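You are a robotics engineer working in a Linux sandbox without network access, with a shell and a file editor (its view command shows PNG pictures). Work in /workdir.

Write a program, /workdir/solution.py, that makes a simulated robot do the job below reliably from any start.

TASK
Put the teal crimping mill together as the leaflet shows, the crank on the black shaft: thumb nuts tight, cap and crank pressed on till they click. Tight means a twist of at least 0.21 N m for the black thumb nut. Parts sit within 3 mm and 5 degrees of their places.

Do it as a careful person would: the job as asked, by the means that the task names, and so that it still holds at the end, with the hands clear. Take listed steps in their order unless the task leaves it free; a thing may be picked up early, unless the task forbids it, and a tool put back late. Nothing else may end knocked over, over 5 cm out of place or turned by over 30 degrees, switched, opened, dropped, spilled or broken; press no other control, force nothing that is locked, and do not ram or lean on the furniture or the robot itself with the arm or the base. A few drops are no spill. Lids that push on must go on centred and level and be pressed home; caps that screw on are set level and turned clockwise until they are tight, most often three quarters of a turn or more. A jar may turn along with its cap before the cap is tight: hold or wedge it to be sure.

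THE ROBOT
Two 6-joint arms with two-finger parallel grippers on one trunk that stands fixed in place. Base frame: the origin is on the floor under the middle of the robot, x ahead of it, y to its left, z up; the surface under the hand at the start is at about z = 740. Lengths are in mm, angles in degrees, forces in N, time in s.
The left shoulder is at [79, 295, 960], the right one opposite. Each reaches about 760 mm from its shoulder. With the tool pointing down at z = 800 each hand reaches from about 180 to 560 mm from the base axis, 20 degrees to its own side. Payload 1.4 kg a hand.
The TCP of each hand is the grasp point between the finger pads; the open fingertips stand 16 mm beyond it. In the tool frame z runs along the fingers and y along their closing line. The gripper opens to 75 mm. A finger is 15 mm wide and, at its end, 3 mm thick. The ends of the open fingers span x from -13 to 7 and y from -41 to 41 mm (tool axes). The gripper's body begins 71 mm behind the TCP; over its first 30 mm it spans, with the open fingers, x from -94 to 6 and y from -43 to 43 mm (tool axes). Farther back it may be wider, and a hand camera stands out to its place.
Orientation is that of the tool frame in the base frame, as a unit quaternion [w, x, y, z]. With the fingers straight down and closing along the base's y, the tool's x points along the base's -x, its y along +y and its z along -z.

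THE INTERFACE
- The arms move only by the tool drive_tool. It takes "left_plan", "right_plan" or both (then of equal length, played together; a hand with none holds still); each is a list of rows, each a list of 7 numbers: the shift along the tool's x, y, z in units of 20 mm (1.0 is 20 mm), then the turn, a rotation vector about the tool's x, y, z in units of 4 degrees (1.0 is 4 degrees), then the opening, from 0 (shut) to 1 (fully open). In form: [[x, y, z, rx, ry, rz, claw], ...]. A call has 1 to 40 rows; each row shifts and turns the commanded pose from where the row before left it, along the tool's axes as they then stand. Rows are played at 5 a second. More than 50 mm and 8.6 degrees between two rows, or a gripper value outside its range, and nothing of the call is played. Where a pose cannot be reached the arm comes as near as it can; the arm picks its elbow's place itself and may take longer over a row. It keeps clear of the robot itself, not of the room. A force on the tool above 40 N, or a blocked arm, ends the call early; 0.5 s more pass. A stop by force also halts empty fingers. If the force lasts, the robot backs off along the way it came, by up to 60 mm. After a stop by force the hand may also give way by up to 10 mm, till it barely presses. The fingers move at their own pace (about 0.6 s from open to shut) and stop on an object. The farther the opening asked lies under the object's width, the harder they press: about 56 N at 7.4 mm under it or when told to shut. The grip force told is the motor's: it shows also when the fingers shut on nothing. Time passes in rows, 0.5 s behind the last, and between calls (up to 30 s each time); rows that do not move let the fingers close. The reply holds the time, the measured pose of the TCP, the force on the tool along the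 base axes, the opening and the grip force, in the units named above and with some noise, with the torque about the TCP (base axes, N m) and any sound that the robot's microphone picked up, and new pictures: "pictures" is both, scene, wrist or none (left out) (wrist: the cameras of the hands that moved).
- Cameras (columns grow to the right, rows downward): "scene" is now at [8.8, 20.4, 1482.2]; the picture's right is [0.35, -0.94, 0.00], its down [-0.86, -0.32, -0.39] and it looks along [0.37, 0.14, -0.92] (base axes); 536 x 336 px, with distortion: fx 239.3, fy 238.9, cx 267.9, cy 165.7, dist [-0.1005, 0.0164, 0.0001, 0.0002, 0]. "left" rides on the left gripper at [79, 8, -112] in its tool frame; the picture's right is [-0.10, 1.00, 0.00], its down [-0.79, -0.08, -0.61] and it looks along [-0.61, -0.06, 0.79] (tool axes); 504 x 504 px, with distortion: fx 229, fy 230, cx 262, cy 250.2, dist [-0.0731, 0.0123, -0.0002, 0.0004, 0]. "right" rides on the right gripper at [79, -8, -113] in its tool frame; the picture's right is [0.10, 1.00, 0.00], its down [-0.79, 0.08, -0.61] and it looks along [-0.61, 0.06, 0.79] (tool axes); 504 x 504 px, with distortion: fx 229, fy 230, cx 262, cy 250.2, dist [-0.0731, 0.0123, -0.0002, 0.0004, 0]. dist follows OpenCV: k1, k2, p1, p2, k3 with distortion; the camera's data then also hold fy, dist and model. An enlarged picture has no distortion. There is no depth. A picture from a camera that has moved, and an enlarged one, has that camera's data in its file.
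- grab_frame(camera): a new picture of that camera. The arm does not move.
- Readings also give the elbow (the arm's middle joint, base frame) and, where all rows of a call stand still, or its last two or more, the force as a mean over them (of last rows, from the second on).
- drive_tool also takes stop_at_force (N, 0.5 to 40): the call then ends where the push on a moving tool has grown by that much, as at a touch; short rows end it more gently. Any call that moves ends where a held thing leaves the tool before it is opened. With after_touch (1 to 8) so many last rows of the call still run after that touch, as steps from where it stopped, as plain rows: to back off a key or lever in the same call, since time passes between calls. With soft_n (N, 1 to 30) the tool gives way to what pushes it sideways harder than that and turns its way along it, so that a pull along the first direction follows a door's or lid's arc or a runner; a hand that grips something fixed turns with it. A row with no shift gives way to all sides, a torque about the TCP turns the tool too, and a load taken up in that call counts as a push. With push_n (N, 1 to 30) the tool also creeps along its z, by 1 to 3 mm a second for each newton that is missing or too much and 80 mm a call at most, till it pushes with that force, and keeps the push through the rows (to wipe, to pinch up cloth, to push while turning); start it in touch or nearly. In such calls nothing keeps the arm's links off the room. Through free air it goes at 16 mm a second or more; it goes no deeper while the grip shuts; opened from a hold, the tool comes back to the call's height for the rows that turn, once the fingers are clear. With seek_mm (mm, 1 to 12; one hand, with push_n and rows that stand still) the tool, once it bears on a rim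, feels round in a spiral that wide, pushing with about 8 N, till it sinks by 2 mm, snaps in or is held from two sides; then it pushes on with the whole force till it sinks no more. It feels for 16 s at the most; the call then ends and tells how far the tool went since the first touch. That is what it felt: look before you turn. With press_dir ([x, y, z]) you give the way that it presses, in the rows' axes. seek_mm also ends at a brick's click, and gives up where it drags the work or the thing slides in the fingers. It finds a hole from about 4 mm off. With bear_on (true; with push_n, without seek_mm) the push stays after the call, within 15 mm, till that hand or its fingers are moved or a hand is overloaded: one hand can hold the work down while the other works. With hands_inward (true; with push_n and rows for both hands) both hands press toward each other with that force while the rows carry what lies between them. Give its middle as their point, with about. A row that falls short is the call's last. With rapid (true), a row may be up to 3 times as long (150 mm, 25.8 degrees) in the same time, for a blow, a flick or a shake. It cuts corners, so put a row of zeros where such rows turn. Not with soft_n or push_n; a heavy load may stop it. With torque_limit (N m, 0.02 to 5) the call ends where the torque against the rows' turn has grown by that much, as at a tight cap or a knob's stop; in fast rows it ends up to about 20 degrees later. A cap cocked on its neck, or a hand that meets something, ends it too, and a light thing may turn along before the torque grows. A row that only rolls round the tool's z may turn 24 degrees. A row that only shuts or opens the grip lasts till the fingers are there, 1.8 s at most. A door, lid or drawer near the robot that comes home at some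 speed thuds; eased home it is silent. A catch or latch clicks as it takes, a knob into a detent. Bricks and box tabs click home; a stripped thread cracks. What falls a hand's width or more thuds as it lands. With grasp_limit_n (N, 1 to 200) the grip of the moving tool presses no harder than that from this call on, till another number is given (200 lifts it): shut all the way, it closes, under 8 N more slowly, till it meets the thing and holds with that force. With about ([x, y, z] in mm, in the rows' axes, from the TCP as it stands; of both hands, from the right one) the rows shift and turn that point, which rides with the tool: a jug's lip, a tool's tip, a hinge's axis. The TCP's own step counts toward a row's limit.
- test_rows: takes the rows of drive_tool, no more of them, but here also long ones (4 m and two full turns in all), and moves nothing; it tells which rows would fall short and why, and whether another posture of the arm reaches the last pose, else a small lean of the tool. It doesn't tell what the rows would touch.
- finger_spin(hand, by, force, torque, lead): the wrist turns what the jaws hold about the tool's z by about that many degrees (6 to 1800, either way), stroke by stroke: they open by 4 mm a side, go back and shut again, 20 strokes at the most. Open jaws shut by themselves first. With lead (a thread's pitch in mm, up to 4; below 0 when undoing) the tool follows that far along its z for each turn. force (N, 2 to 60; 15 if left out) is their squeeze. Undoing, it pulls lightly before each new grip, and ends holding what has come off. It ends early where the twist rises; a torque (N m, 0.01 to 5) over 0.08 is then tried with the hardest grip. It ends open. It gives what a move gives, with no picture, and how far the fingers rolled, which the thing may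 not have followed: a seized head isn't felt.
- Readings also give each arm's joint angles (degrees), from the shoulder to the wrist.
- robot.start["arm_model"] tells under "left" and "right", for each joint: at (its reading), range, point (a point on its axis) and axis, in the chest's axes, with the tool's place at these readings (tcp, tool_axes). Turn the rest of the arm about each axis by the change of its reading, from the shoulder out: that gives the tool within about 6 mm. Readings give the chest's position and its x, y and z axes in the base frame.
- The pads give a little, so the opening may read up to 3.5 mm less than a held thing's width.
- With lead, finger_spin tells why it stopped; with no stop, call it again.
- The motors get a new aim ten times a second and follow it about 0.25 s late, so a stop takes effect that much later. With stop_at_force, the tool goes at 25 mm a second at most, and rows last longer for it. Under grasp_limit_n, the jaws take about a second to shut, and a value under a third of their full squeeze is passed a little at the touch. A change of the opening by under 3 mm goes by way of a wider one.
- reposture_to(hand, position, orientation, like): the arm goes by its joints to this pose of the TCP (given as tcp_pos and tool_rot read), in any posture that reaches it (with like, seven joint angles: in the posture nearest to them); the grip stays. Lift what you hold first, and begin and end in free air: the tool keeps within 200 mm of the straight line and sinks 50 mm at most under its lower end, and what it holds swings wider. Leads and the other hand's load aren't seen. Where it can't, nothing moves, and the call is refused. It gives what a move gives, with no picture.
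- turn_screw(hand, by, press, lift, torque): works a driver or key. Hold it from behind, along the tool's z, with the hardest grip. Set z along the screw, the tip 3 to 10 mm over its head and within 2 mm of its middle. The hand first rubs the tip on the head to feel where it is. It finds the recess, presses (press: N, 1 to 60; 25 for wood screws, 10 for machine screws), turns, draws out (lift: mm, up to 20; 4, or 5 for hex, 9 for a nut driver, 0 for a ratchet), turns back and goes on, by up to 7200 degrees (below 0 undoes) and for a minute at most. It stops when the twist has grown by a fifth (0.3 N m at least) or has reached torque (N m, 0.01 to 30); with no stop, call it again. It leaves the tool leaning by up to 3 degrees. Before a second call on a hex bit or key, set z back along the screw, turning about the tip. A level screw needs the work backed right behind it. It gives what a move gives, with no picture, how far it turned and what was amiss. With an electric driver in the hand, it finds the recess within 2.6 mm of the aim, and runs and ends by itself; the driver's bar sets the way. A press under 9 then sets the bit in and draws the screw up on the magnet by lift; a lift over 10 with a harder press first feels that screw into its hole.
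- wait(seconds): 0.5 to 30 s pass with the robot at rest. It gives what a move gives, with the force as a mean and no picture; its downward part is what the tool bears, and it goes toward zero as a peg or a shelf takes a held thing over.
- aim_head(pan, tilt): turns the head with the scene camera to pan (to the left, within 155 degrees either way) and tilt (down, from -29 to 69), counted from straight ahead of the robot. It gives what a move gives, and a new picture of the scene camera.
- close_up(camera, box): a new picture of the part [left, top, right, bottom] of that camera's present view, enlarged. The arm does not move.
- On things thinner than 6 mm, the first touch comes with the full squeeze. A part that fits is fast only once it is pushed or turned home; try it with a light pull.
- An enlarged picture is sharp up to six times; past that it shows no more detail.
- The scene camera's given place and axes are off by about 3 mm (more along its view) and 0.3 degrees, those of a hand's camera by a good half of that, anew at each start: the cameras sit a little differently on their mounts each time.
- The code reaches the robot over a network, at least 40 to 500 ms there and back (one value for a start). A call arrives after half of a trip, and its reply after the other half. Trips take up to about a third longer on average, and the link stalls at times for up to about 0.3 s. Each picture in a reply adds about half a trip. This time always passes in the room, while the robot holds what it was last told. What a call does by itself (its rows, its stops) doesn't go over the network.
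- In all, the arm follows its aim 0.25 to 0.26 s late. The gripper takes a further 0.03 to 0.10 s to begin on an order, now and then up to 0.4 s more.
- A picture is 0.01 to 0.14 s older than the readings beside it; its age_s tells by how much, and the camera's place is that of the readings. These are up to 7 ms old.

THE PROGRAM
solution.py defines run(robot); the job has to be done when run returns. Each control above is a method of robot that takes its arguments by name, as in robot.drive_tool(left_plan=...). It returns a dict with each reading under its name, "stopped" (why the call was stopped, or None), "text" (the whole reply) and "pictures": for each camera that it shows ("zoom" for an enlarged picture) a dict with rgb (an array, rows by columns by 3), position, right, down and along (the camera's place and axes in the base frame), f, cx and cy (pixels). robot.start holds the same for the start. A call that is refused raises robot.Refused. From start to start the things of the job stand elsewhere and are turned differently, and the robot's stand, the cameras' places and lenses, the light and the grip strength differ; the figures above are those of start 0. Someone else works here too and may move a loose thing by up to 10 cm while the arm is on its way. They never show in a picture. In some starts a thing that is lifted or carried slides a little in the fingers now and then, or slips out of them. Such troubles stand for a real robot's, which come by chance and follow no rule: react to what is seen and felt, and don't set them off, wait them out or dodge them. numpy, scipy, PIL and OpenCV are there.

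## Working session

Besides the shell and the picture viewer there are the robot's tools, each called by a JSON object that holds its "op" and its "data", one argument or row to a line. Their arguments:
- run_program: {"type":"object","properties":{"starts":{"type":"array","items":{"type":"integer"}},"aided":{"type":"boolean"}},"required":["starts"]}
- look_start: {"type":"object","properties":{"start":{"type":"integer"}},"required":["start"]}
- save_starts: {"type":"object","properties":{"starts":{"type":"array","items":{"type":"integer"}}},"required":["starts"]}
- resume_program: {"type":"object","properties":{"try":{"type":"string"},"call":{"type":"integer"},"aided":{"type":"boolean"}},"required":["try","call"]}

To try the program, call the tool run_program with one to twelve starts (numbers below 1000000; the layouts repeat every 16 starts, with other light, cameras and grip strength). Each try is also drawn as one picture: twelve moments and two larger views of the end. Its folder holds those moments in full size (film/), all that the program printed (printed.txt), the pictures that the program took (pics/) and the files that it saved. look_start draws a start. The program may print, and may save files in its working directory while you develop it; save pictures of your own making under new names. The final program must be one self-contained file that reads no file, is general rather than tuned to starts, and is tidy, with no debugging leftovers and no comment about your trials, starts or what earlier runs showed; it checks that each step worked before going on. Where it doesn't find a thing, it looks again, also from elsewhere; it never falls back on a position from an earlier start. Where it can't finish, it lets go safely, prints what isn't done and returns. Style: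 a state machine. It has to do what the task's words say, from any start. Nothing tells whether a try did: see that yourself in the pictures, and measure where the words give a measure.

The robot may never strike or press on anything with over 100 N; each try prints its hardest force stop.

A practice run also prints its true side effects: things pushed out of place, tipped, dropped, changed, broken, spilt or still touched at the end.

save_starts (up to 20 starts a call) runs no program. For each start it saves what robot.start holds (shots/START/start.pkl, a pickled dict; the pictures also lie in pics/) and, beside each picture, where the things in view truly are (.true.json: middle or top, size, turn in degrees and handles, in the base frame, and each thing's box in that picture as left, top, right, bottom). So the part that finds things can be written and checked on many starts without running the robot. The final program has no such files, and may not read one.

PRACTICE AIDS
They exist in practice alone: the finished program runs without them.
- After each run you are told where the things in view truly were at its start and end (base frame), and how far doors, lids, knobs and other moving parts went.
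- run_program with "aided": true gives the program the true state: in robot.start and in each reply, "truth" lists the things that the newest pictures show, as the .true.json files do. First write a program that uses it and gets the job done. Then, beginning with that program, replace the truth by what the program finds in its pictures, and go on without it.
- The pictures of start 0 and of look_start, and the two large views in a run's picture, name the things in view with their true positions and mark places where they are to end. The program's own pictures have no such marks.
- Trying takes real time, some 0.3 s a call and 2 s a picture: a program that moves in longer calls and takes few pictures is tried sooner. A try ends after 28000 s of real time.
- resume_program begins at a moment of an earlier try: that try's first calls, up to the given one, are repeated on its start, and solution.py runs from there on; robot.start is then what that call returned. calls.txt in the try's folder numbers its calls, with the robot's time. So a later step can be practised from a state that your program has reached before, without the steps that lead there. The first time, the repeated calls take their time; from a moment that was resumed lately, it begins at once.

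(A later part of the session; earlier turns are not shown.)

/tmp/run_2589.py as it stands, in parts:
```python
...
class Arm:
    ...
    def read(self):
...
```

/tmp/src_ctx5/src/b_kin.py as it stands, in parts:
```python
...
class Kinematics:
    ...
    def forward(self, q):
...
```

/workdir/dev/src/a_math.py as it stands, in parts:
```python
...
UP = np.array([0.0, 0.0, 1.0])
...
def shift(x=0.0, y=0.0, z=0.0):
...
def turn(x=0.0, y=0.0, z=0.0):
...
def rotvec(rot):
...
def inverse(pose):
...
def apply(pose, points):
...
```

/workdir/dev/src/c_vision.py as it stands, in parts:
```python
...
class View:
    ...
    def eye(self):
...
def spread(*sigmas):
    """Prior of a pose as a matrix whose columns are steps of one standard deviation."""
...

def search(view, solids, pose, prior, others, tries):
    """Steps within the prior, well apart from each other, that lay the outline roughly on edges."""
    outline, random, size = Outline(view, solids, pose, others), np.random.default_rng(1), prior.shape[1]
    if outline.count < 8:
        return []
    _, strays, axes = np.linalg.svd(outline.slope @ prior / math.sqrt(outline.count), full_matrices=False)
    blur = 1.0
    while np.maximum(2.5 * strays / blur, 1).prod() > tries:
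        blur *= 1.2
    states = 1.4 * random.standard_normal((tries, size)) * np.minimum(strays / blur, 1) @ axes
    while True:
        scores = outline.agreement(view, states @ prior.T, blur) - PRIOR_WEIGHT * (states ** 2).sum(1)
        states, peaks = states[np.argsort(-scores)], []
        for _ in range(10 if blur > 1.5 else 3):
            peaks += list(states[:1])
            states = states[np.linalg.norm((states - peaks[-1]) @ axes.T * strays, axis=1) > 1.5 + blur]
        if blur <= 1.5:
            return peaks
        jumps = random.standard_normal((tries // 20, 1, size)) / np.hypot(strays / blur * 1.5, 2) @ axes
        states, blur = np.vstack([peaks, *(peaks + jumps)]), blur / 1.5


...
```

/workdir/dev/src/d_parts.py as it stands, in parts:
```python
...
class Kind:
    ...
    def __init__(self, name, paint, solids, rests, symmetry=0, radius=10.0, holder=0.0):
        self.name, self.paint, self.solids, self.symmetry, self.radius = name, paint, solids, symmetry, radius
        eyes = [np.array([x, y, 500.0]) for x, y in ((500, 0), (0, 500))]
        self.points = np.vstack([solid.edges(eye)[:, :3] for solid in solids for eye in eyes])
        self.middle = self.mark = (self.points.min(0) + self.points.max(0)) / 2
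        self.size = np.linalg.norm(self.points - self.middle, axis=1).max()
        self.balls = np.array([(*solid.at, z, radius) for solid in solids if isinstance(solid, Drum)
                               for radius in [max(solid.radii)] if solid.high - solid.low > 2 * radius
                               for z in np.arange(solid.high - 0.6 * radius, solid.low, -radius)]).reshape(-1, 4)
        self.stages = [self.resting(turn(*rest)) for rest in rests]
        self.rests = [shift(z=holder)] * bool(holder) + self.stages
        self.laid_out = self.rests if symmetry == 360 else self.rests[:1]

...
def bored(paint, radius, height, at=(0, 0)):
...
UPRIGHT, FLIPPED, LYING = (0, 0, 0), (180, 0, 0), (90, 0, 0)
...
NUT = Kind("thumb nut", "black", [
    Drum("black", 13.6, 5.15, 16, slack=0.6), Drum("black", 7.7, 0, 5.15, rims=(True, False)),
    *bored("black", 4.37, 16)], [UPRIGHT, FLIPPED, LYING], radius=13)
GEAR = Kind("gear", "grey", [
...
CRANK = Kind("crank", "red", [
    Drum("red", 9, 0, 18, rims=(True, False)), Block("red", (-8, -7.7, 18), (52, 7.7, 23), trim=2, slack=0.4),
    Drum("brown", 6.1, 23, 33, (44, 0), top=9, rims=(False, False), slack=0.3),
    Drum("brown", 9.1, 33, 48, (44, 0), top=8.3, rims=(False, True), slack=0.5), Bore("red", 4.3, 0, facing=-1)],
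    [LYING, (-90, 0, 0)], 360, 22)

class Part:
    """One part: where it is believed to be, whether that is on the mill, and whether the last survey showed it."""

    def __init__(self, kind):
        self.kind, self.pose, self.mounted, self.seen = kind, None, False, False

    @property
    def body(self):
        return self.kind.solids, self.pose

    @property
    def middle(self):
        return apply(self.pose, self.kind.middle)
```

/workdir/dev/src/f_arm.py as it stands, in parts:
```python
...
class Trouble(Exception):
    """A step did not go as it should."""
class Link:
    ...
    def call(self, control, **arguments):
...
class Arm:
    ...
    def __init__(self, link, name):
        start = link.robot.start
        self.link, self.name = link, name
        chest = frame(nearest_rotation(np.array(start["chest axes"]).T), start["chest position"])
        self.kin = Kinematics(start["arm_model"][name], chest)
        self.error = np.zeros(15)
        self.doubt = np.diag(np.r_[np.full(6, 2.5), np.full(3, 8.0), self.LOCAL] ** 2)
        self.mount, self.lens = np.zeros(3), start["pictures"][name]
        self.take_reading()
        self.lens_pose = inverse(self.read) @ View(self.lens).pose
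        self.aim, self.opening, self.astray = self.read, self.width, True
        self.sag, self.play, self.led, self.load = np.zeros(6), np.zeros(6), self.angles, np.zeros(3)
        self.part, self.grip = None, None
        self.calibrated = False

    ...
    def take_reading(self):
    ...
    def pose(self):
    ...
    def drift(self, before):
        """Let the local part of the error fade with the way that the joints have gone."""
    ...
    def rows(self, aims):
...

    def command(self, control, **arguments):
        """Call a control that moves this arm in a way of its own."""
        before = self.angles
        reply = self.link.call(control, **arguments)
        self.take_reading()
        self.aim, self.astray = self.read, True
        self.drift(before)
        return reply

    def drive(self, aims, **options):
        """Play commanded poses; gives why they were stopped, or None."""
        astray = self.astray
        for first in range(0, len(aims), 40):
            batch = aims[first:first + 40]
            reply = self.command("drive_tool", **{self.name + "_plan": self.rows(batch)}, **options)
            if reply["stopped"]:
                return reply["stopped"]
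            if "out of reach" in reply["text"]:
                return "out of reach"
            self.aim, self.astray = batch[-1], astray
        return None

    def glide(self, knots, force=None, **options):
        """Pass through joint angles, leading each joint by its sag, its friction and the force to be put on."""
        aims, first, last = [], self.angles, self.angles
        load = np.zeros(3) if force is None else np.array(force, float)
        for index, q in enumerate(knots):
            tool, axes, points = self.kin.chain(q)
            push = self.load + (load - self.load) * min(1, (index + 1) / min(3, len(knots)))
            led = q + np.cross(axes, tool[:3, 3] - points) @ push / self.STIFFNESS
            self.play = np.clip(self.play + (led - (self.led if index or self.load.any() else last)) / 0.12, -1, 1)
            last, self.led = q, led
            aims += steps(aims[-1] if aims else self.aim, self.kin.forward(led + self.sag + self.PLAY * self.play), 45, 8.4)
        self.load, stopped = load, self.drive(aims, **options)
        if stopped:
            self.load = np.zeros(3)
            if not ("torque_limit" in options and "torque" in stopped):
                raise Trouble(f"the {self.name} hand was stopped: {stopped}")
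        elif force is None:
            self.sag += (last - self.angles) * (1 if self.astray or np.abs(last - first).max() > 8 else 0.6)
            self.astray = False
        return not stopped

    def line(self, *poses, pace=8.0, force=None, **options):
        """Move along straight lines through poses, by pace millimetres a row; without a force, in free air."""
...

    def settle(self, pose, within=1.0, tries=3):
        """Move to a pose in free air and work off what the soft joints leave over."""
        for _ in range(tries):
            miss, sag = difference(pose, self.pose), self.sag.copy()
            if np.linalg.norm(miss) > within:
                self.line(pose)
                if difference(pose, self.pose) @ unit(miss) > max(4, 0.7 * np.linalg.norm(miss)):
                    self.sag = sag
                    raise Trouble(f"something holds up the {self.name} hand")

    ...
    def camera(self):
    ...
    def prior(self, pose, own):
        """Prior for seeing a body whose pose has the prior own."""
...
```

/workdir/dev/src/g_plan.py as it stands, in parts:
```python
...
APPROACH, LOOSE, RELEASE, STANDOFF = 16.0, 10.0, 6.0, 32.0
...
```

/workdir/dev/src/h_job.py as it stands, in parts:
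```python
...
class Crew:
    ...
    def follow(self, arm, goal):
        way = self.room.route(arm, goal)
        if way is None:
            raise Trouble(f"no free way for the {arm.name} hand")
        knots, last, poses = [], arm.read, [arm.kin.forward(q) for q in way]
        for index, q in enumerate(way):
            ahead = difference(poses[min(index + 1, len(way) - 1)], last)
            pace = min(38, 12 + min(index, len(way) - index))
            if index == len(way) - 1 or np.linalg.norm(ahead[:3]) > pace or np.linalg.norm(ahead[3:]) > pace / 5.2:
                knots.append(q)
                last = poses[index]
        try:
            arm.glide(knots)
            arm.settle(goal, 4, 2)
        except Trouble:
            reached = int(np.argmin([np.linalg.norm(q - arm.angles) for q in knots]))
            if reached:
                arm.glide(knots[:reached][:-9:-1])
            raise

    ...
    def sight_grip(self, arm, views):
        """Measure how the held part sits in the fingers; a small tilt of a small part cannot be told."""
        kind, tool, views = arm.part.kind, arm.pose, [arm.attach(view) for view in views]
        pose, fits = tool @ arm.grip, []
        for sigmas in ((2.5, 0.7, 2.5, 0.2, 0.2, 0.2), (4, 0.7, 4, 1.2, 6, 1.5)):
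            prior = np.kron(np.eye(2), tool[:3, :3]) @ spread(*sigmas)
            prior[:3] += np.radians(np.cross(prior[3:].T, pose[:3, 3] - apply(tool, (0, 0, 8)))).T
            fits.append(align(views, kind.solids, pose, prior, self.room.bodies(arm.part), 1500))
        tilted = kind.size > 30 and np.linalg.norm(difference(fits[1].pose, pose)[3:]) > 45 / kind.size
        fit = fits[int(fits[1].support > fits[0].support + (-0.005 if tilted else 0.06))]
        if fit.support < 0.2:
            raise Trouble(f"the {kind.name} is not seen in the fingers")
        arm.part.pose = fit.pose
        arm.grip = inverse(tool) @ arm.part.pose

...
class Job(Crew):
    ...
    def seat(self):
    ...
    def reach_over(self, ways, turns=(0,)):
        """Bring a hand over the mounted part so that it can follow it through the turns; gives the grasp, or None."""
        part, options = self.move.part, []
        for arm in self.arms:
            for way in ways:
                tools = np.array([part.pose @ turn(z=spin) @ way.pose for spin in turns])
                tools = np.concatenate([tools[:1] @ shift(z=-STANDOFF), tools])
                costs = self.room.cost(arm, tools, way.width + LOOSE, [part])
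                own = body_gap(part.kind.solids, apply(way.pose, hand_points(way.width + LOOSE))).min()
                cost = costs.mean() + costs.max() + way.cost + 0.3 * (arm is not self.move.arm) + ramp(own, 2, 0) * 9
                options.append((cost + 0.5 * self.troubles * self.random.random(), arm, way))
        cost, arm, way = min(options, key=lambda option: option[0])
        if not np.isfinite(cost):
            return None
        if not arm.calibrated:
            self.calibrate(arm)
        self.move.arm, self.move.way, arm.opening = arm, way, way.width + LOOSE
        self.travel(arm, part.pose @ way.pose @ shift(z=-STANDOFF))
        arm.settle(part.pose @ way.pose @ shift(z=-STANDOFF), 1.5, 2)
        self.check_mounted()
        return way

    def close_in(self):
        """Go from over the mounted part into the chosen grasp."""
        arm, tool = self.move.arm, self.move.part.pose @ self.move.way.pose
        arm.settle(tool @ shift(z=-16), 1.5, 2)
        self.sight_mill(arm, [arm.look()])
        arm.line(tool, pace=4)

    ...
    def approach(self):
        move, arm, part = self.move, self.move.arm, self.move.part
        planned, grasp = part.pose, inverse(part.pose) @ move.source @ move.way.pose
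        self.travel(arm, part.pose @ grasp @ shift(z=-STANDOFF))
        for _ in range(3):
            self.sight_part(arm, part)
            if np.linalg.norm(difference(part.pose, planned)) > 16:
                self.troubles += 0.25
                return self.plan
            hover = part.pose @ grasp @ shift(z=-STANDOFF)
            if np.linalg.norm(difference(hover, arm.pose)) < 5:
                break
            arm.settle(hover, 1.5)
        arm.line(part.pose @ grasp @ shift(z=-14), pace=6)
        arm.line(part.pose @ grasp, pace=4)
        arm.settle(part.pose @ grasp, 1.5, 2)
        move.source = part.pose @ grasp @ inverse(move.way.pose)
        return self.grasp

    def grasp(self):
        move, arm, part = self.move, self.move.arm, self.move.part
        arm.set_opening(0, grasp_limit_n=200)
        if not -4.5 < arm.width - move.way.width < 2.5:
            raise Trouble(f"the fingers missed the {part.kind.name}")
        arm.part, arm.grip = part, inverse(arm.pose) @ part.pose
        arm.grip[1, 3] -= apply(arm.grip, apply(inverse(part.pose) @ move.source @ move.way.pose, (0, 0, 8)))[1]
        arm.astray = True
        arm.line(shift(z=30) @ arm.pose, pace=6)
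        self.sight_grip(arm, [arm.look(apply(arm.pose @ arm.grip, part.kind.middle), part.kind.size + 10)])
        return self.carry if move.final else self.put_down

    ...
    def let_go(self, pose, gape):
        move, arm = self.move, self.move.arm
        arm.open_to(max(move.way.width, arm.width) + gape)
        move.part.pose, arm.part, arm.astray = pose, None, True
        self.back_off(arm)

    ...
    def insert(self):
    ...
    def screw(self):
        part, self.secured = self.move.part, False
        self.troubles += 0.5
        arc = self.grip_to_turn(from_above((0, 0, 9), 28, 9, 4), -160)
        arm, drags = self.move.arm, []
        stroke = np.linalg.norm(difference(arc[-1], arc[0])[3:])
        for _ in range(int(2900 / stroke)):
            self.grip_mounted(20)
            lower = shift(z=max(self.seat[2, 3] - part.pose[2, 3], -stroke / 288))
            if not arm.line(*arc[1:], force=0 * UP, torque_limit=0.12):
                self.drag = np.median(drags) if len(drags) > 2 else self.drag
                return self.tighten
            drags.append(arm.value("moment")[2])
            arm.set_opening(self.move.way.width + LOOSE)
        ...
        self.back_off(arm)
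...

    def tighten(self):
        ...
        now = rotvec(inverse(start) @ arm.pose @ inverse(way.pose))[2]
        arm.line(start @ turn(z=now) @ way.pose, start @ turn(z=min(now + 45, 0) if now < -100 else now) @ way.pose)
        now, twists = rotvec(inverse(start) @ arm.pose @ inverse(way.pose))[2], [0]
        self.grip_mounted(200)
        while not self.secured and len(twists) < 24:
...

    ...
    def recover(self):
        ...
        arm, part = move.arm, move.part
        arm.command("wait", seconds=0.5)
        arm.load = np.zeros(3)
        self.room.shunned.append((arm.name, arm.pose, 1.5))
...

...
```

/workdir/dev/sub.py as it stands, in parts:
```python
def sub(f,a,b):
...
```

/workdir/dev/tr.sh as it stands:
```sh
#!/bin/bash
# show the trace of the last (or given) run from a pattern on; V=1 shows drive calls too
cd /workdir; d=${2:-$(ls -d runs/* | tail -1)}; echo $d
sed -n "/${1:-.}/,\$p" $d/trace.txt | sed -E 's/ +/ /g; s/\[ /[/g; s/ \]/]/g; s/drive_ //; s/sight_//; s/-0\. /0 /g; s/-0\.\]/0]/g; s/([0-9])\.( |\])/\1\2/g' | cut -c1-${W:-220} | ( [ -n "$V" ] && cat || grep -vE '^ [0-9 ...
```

View /tmp/m.png

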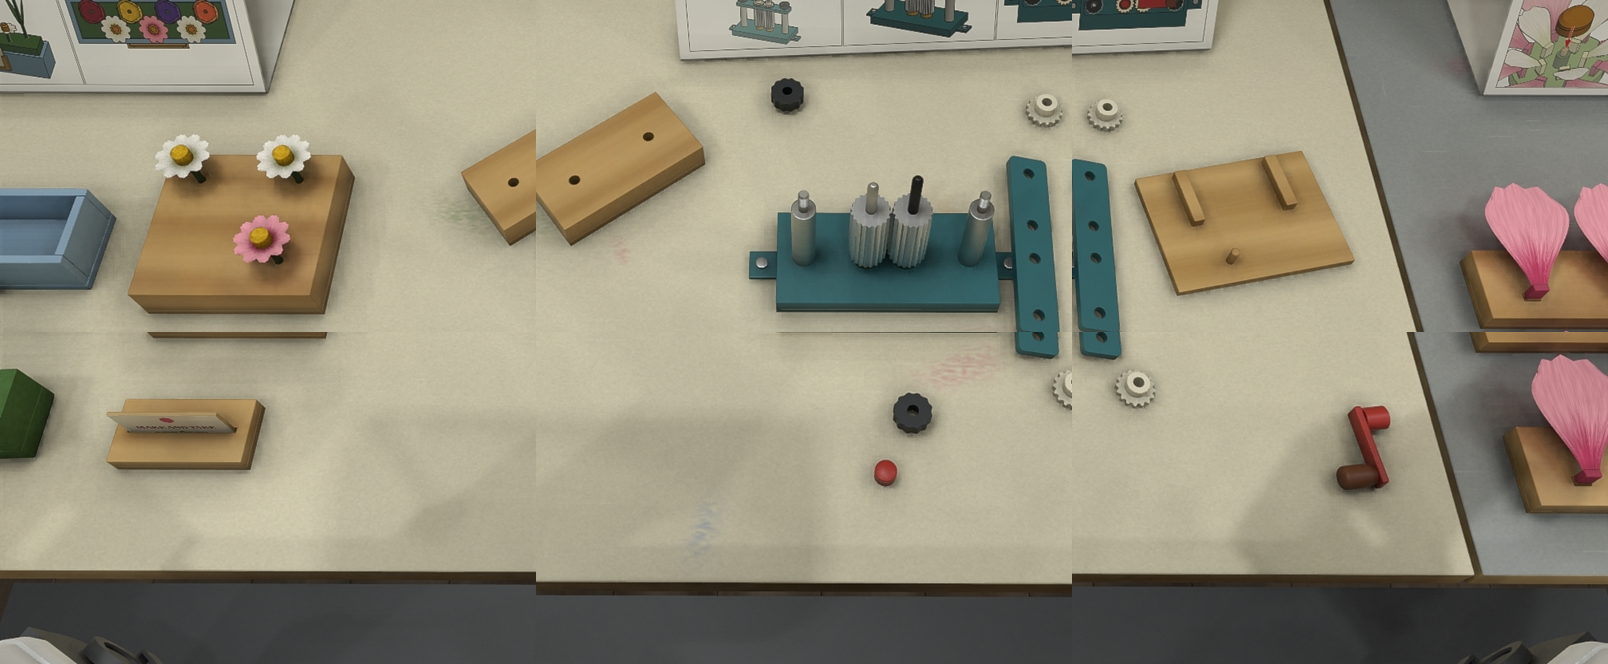

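```bash
cd /workdir; V=1 W=170 dev/tr.sh "^plan \[624" runs/031_start36 | head -42;  V=1 W=170 dev/tr.sh "^grasp \[10[0-9]\]" runs/031_start43 | head -30; for r in 32 36 39 40 41 42 43; do echo -n "$r: "; grep -E "twist|^inspect" runs/031_start$r/trace.txt | grep -B2 "^inspect" | grep twist | awk '{printf "%s:%s/%s ",$2,$3,$4}'; grep -c snap runs/031_start$r/trace.txt; done
```

```text
runs/031_start36
plan [624] t=1140 crank (right)
 10.1 right stage lean 90 w 18 from [267.3 -206.9 749.4] to [282.8 43.9 749.4] -30
approach [626] t=1140 crank (right)
 627 r n23 F [-0.3 0.3 0.2] w 33.3
 residual [2.3 5.6 -0.6 -0.2 0 -0.3] sag [1 0 -0.2 0.4 0.2 1.6]
 628 r n1 F [-1.8 -1 0] w 33.3
 629_1 part sup 0.65 n96 d [-3 0.2 -3.1 -1.3 -0.3 0.4]
 likeness [0.52]
 630 r n4 F [0.1 0.8 2.1] w 33.3
 631 r n4 F [0 -0.5 7.2] w 33.3
 residual [1 -0.1 -5.2 0.5 -0.1 -0.1] sag [0.9 0.4 0.1 -0.7 0 1.2]
 632 r n1 F [-0.9 -0.1 11.2] w 33.3
 residual [1.1 1.4 -3.9 0.4 -0.4 -0.1] sag [0.9 0.9 0.3 -1.7 -0.2 1.3]
 !! something holds up the right hand
recover [632] t=1154 crank (right)
 633 wait r n0 {'seconds': 0.5} F [-1.1 -0.2 10.9] w 33.3
 634 r n7 F [-0.2 0 0.1] w 33.3
 residual [-0.3 -4.9 10.2 -0.3 0.6 0.1] sag [-0.1 -1.4 -0.9 2.8 0.1 0.1]
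survey [634] t=1157 crank (right)
 635 r n22 F [0.7 -1.7 1] w 33.3
 residual [6.5 -8.2 2.2 -0.7 0.1 -0.1] sag [0.6 0.3 -2.7 2.3 0.7 0.7]
 636 r n2 F [-0.4 0.5 -0.6] w 33.3
 637 aim_he r n0 {'pan': 0, 'tilt': 60} F [-0.4 0.4 -0.5] w 33.3
plan [643] t=1165 crank (right)
 10.7 right stage lean 90 w 18 from [265.4 -206.9 747.7] to [282.8 43.9 749.4] -30
approach [645] t=1165 crank (right)
 646 r n23 F [0.1 -1.3 0.7] w 33.3
 residual [-7.8 -5.7 0 -0.1 0.7 -0.1] sag [0.1 -1.1 -1 2.5 0.5 0.2]
 647 r n2 F [-1.3 -0.4 0] w 33.3
 648_1 part sup 0.62 n110 d [1.4 -0.5 -1.3 -0.6 2.2 -0.6]
 likeness [0.51]
 649 r n4 F [-0.2 -0.1 0.4] w 33.3
 650 r n4 F [-0.3 0.2 3.6] w 33.3
 = off target [-16.4 -251.2 -2.4 -2 1.6 -17]
 truth [258.0, -244.0, 749.0] tilt 90 yaw -46.0 z [739.0, 758.0] believed [264 -239.9 748.1]
grasp [650] t=1179 crank (right)
 651 r n1 {'grasp_limit_n': 200} F [0.2 -0.3 1.9] w 16.9
 652 r n6 F [-0.2 -0.2 -1.1] w 16.8
 653_1 grip sup 0.46 n98 d [-0.3 0.2 -0.7 0.1 0 -0.2]
 653_2 grip sup 0.63 n98 d [-0.4 -0.2 0.5 2.7 -2.6 -0.9]
 = off target [-18.2 -250.5 27.9 1.2 -0.7 -18.4] grip [0.5 0.2 -0.6 -0.1 -4 0.4]
runs/031_start43
grasp [104] t=177 silver shafted roller (left)
 105 r n1 {'grasp_limit_n': 200} F [-0.5 0.5 0.5] w 27.6
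 106 r n6 F [-1.4 -0.4 -0.5] w 0.3
 107_1 grip sup 0.21 n86 d [0.8 2 3.2 0 0 -0.1]
 107_2 grip sup 0.24 n81 d [-0.3 -1.4 -3.2 -8 0.2 0.2]
 = off target [-66.2 -47.7 34.4 79.3 25 -30] grip [3.8 0.2 1.8 -0.2 8.3 -0.1]
 truth [359.0, -47.0, 754.0] tilt 90 yaw -2.0 z [738.0, 771.0] believed [362.1 -46.1 790.2]
carry [107] t=180 silver shafted roller (left)
 108 r n24 F [-0.6 -1.4 0.4] w 0.3 stopped in row 1 (right hand): the held thing left the tool; the commanded pose is now the measured one
 !! the right hand was stopped: stopped in row 1 (right hand): the held thing left the tool; the commanded pose is now the measured one
recover [108] t=182 silver shafted roller (left)
 109 wait r n0 {'seconds': 0.5} F [-0.7 0.4 -0.3] w 0.3
 110 r n1 F [0.4 -0.4 -0.4] w 9.9
survey [110] t=184 silver shafted roller (left)
 111 r n34 F [-0.2 -2.3 1.2] w 9.9
 112 aim_he r n0 {'pan': 0, 'tilt': 60} F [0.3 0.3 0.2] w 9.9
 found silver shafted roller 0.4 [356.9 -44.6 754.6] 0.0
 found silver shafted roller 0.29 [356.7 -29.2 754.6] 0.0
 found silver shafted roller 0.17 [629.7 557.8 754.6] 0.0
 found silver shafted roller 0.07 [700.2 -332.3 754.6] 0.0
 found silver shafted roller 0.06 [517.9 486.5 754.6] 0.0
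 found silver shafted roller 0.02 [518.5 605.3 754.6] 0.0
plan [118] t=193 silver shafted roller (left)
 3.2 right final lean 60 w 28.4 from [358.9 11.2 754.6] to [429.1 57 748] 150
approach [120] t=193 silver shafted roller (left)
 121 r n33 F [-0.1 0.3 0.6] w 43.8
 residual [0 3.1 0.9 0.2 0 0.3] sag [0 0 -0.3 0.4 -0.1 0.1]
 122_1 part sup 0.35 n145 d [1.1 2.2 -2 -0.2 0 0.1]
 122_2 part sup 0.29 n140 d [0.3 0.8 -1.1 -0.2 0 -0.7]
32: 14:0.37/0.03 15:0.45/0.03 21:0.39/0.05 22:0.49/0.05 2
36: 14:0.4/0.03 15:0.44/0.03 13:0.38/0.04 14:0.39/0.04 2
39: 14:0.37/0.05 15:0.43/0.05 12:0.47/0.04 13:0.43/0.04 2
40: 16:0.38/0.05 17:0.44/0.05 19:0.41/0.05 20:0.41/0.05 2
41: 14:0.39/0.03 15:0.47/0.03 14:0.36/0.05 15:0.45/0.05 2
42: 20:0.32/0.06 21:0.48/0.06 14:0.4/0.05 15:0.4/0.05 2
43: 13:0.39/0.04 14:0.43/0.04 19:0.38/0.04 20:0.4/0.04 2
```

```bash
cd /workdir; cp -r dev/src /tmp/src_ctx6
python - <<'E'
import sys;sys.path.insert(0,'dev')
from sub import sub
# ---------------- arm
s=open('dev/src/f_arm.py').read()
a=s.index('    def command(self, control');b=s.index('    def glide(self')
s=s[:a]+'''    def drive(self, aims, **options):
        """Play commanded poses; gives why they were stopped, or None."""
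        for first in range(0, len(aims), 40):
            batch, before = aims[first:first + 40], self.angles
            reply = self.link.call("drive_tool", **{self.name + "_plan": self.rows(batch)}, **options)
            self.take_reading()
            self.drift(before)
            self.aim = batch[-1]
            if reply["stopped"] or "out of reach" in reply["text"]:
                self.aim, self.adrift = self.read, True
                return reply["stopped"] or "out of reach"
        return None

'''+s[b:]
open('dev/src/f_arm.py','w').write(s)
sub('f_arm.py',"self.aim, self.opening, self.astray = self.read, self.width, True","self.aim, self.opening, self.adrift, self.reloaded = self.read, self.width, False, True")
sub('f_arm.py',"""        elif force is None:
            self.sag += (last - self.angles) * (1 if self.astray or np.abs(last - first).max() > 8 else 0.6)
            self.astray = False
""","""        elif force is None and self.adrift:
            self.aim, self.adrift = self.kin.forward(self.angles + self.sag + self.PLAY * self.play), False
        elif force is None:
            self.sag += (last - self.angles) * (1 if self.reloaded or np.abs(last - first).max() > 8 else 0.6)
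            self.reloaded = False
""")
sub('f_arm.py',"def settle(self, pose, within=1.0, tries=3):","def settle(self, pose, within=1.5, tries=2, give=4.0):")
sub('f_arm.py',"> max(4, 0.7 * np.linalg.norm(miss))","> max(give, 0.7 * np.linalg.norm(miss))")
sub('h_job.py',"arm.astray = True","arm.reloaded = True")
sub('h_job.py',"arm.part, arm.astray = pose, None, True","arm.part, arm.reloaded = pose, None, True")
sub('h_job.py',"""        arm.command("wait", seconds=0.5)
""","""        self.link.call("wait", seconds=0.5)
        arm.take_reading()
""")
sub('h_job.py',"""        knots, last, poses = [], arm.read,""","""        if arm.adrift:
            arm.line(arm.pose)
        knots, last, poses = [], arm.read,""")
sub('h_job.py',"arm.settle(goal, 4, 2)","arm.settle(goal, 4)")
sub('h_job.py',"arm.settle(part.pose @ way.pose @ shift(z=-STANDOFF), 1.5, 2)","arm.settle(part.pose @ way.pose @ shift(z=-STANDOFF))")
sub('h_job.py',"arm.settle(tool @ shift(z=-16), 1.5, 2)","arm.settle(tool @ shift(z=-16))")
sub('h_job.py',"arm.settle(hover, 1.5)","arm.settle(hover, tries=3)")
sub('h_job.py',"arm.settle(part.pose @ grasp, 1.5, 2)","arm.settle(part.pose @ grasp, give=7)")
# ---------------- nut
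sub('h_job.py',"""            if not arm.line(*arc[1:], force=0 * UP, torque_limit=0.12):""","""            push = 2.0 * (part.pose[2, 3] - self.seat[2, 3] > 6)
            if not arm.line(*arc[1:], force=-push * UP, torque_limit=0.12):""")
sub('h_job.py',"""        arm.line(start @ turn(z=now) @ way.pose, start @ turn(z=min(now + 45, 0) if now < -100 else now) @ way.pose)
        now, twists = rotvec(inverse(start) @ arm.pose @ inverse(way.pose))[2], [0]
""","""        arm.line(start @ turn(z=now) @ way.pose)
        now, twists = now + 45 * (now < -100), [0]
        arm.settle(start @ turn(z=now) @ way.pose, tries=3)
""")
# ---------------- parts
sub('d_parts.py',"*bored(\"black\", 4.37, 16)], [UPRIGHT, FLIPPED, LYING], radius=13)","*bored(\"black\", 4.37, 16)], [UPRIGHT, FLIPPED, LYING, (40, 0, 0)], radius=13)")
sub('d_parts.py',"[LYING, (-90, 0, 0)], 360, 22)","[LYING, (-90, 0, 0), (0, 22.7, 0), (0, 209.6, 0)], 360, 22)")
sub('d_parts.py',"self.laid_out = self.rests if symmetry == 360 else self.rests[:1]","self.laid_out = self.rests[:2 if symmetry == 360 else 1]")
sub('d_parts.py','''    """One part: where it is believed to be, whether that is on the mill, and whether the last survey showed it."""

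    def __init__(self, kind):
        self.kind, self.pose, self.mounted, self.seen = kind, None, False, False
''','''    """One part and where it is believed to be.

    It is seen if the last survey showed it, and propped if it lies on something else than the bench or the mill.
    While its way of lying is only a guess from afar, glimpsed_from holds the place of that camera.
    """

    def __init__(self, kind):
        self.kind, self.pose, self.glimpsed_from = kind, None, None
        self.mounted = self.seen = self.propped = False
''')
sub('c_vision.py','''def search(view, solids''','''def about(prior, pose, point):
    """The prior of a pose whose turns go about a point instead of its own origin."""
    return prior + np.r_[np.radians(np.cross(prior[3:].T, pose[:3, 3] - point)).T, 0 * prior[3:]]


def search(view, solids''')
sub('h_job.py',"""            prior = np.kron(np.eye(2), tool[:3, :3]) @ spread(*sigmas)
            prior[:3] += np.radians(np.cross(prior[3:].T, pose[:3, 3] - apply(tool, (0, 0, 8)))).T
""","""            prior = about(np.kron(np.eye(2), tool[:3, :3]) @ spread(*sigmas), pose, apply(tool, (0, 0, 8)))
""")
sub('h_job.py',"if fit.support < 0.2:\n            raise Trouble(f\"the {kind.name} is not seen in the fingers\")","if fit.support < 0.2 or arm.width < 2.5:\n            raise Trouble(f\"the {kind.name} is not seen in the fingers\")")
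E
cat > /tmp/a.py <<'E'
for r in CRANK.stages:
    p=apply(r,CRANK.points);print(np.round(CRANK.points[p[:,2]<0.7][::3],0).tolist())
p=apply(NUT.stages[3],NUT.points);print(np.round(NUT.points[p[:,2]<0.5][::3],0).tolist())
E
dev/r.sh /tmp/a.py; cat dev/t_survey.py dev/w.py dev/t_plan.py
```

```text
[[-1.0, -9.0, 0.0], [0.0, -9.0, 5.0], [0.0, -9.0, 16.0], [44.0, -9.0, 32.0], [44.0, -9.0, 40.0]]
[[1.0, 9.0, 0.0], [0.0, 9.0, 5.0], [0.0, 9.0, 16.0], [44.0, 9.0, 32.0], [44.0, 9.0, 40.0]]
[[9.0, 1.0, 0.0], [9.0, -1.0, 0.0], [8.0, -3.0, 0.0], [52.0, 0.0, 18.0], [52.0, 0.0, 18.0]]
[[-8.0, -4.0, 23.0], [-8.0, -4.0, 23.0], [37.0, 4.0, 48.0], [36.0, 1.0, 48.0], [36.0, -3.0, 48.0], [36.0, 3.0, 48.0], [36.0, -1.0, 48.0], [37.0, -4.0, 48.0]]
[[-4.0, -13.0, 5.0], [0.0, -14.0, 5.0], [-4.0, -13.0, 5.0], [0.0, -14.0, 5.0], [-2.0, -7.0, 0.0], [-2.0, -7.0, 0.0]]
names={'brass bush':BUSH,'silver shafted roller':SILVER,'nylon gear':GEAR,'black shafted roller':BLACK,'bridge bar':BRIDGE,'black thumb nut':NUT,'red shaft cap':CAP,'red crank':CRANK}
ims=[]
for s in map(int,sys.argv[1:]):
    d=pickle.load(open(f'runs/009_start{s}/survey.pkl','rb'));t0=time.time()
    S=Survey(View(stitch(d["tiles"])));others=[];line=f'{s}:'
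    for kind,n in ((MILL,1),(BRIDGE,1),(NUT,2),(BLACK,1),(CRANK,1),(BUSH,2),(CAP,1),(SILVER,1),(GEAR,2)):
        F=S.find(kind,others,kind.rests if kind is CRANK else kind.rests[:1]);got=[]
        for sc,p in F:
            if all(np.linalg.norm(p[:3,3]-q[:3,3])>15 for _,q in got): got.append((sc,p))
        T=[np.array(t['centre']) for t in d['truth'] if names.get(t['name']) is kind]
        line+=f' {kind.name[:4]}'
        for sc,p in got[:n]:
            others.append((kind.solids,p));c=apply(p,kind.middle)
            e=min(np.linalg.norm(c-t) for t in T) if T else 0
            line+=f' {sc:.2f}'+(f'!{e:.0f}' if e>13 else '')
        line+=f'({got[n][0]:.2f}'+(f'@{got[n][1][0,3]:.0f},{got[n][1][1,3]:.0f})' if got[n][0]>.6*got[n-1][0] else ')') if len(got)>n else '(-)'
    print(line,f'{time.time()-t0:.0f}s')
    im=overlay(S.view,others);im[S.bare>0]//=2
    cv2.imwrite(f'/tmp/sv{s}.png',im)
import os
def world(s):
    job=Job(FakeRobot(s));f=f'/tmp/world{s}.pkl'
    d=pickle.load(open(f'runs/009_start{s}/survey.pkl','rb'));S=Survey(View(stitch(d["tiles"])))
    if not os.path.exists(f):
        job.park=lambda:0;job.head_survey=lambda *a:S;job.survey()
        pickle.dump([p.pose for p in (job.room.mill,*job.room.parts)],open(f,'wb'))
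    for p,q in zip((job.room.mill,*job.room.parts),pickle.load(open(f,'rb'))): p.pose=q
    for p in job.room.parts: p.seen=True
    job.room.holders=None;job.room.chart(S);job.truth=d['truth']
    for a in job.arms: a.calibrated=True;a.allows=lambda p:True
    return job
if False:
  for s in map(int,sys.argv[1:]):
    job=world(s);line=f'{s} mill{job.room.mill.pose[:2,3].round()}';t0=time.time()
    for p in job.room.parts:
        T=[np.linalg.norm(p.middle-t['centre']) for t in job.truth if p.kind.name in t['name']] if p.pose is not None else [999]
        if T and min(T)>14: line+=f' BAD {p.kind.name} {min(T):.0f}'
    n=0
    while job.todo and n<20:
        n+=1
        try: job.plan()
        except Trouble as e: line+=f' X({e})';job.todo.pop(0);continue
        m=job.move;line+=f' {m.part.kind.name[:3]}:{m.arm.name[0]}{angle(m.way.pose[:3,2],-UP):.0f}/{m.cost:.1f}'+('' if m.final else '>')
        m.part.pose=m.target
        if m.part.kind is CRANK: line+=f' w{m.way.width} yaw{heading(m.target[:2,0]):.0f}'
        if m.final: m.part.mounted=True;job.finish()
    print(line,f'{time.time()-t0:.0f}s',flush=True)
import os
def world(s):
    job=Job(FakeRobot(s));f=f'/tmp/world{s}.pkl'
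    d=pickle.load(open(f'runs/009_start{s}/survey.pkl','rb'));S=Survey(View(stitch(d["tiles"])))
    if not os.path.exists(f):
        job.park=lambda:0;job.head_survey=lambda *a:S;job.survey()
        pickle.dump([p.pose for p in (job.room.mill,*job.room.parts)],open(f,'wb'))
    for p,q in zip((job.room.mill,*job.room.parts),pickle.load(open(f,'rb'))): p.pose=q
    for p in job.room.parts: p.seen=True
    job.room.holders=None;job.room.chart(S);job.truth=d['truth']
    for a in job.arms: a.calibrated=True;a.allows=lambda p:True
    return job
if __name__=='__main__' and len(sys.argv)>1:
  for s in map(int,sys.argv[1:]):
    job=world(s);line=f'{s} mill{job.room.mill.pose[:2,3].round()}';t0=time.time()
    for p in job.room.parts:
        T=[np.linalg.norm(p.middle-t['centre']) for t in job.truth if p.kind.name in t['name']] if p.pose is not None else [999]
        if T and min(T)>14: line+=f' BAD {p.kind.name} {min(T):.0f}'
    n=0
    while job.todo and n<20:
        n+=1
        try: job.plan()
        except Trouble as e: line+=f' X({e})';job.todo.pop(0);continue
        m=job.move;line+=f' {m.part.kind.name[:3]}:{m.arm.name[0]}{angle(m.way.pose[:3,2],-UP):.0f}/{m.cost:.1f}'+('' if m.final else '>')
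        m.part.pose=m.target
        if m.part.kind is CRANK: line+=f' w{m.way.width} yaw{heading(m.target[:2,0]):.0f}'
        if m.final: m.part.mounted=True;job.finish()
    print(line,f'{time.time()-t0:.0f}s',flush=True)
```

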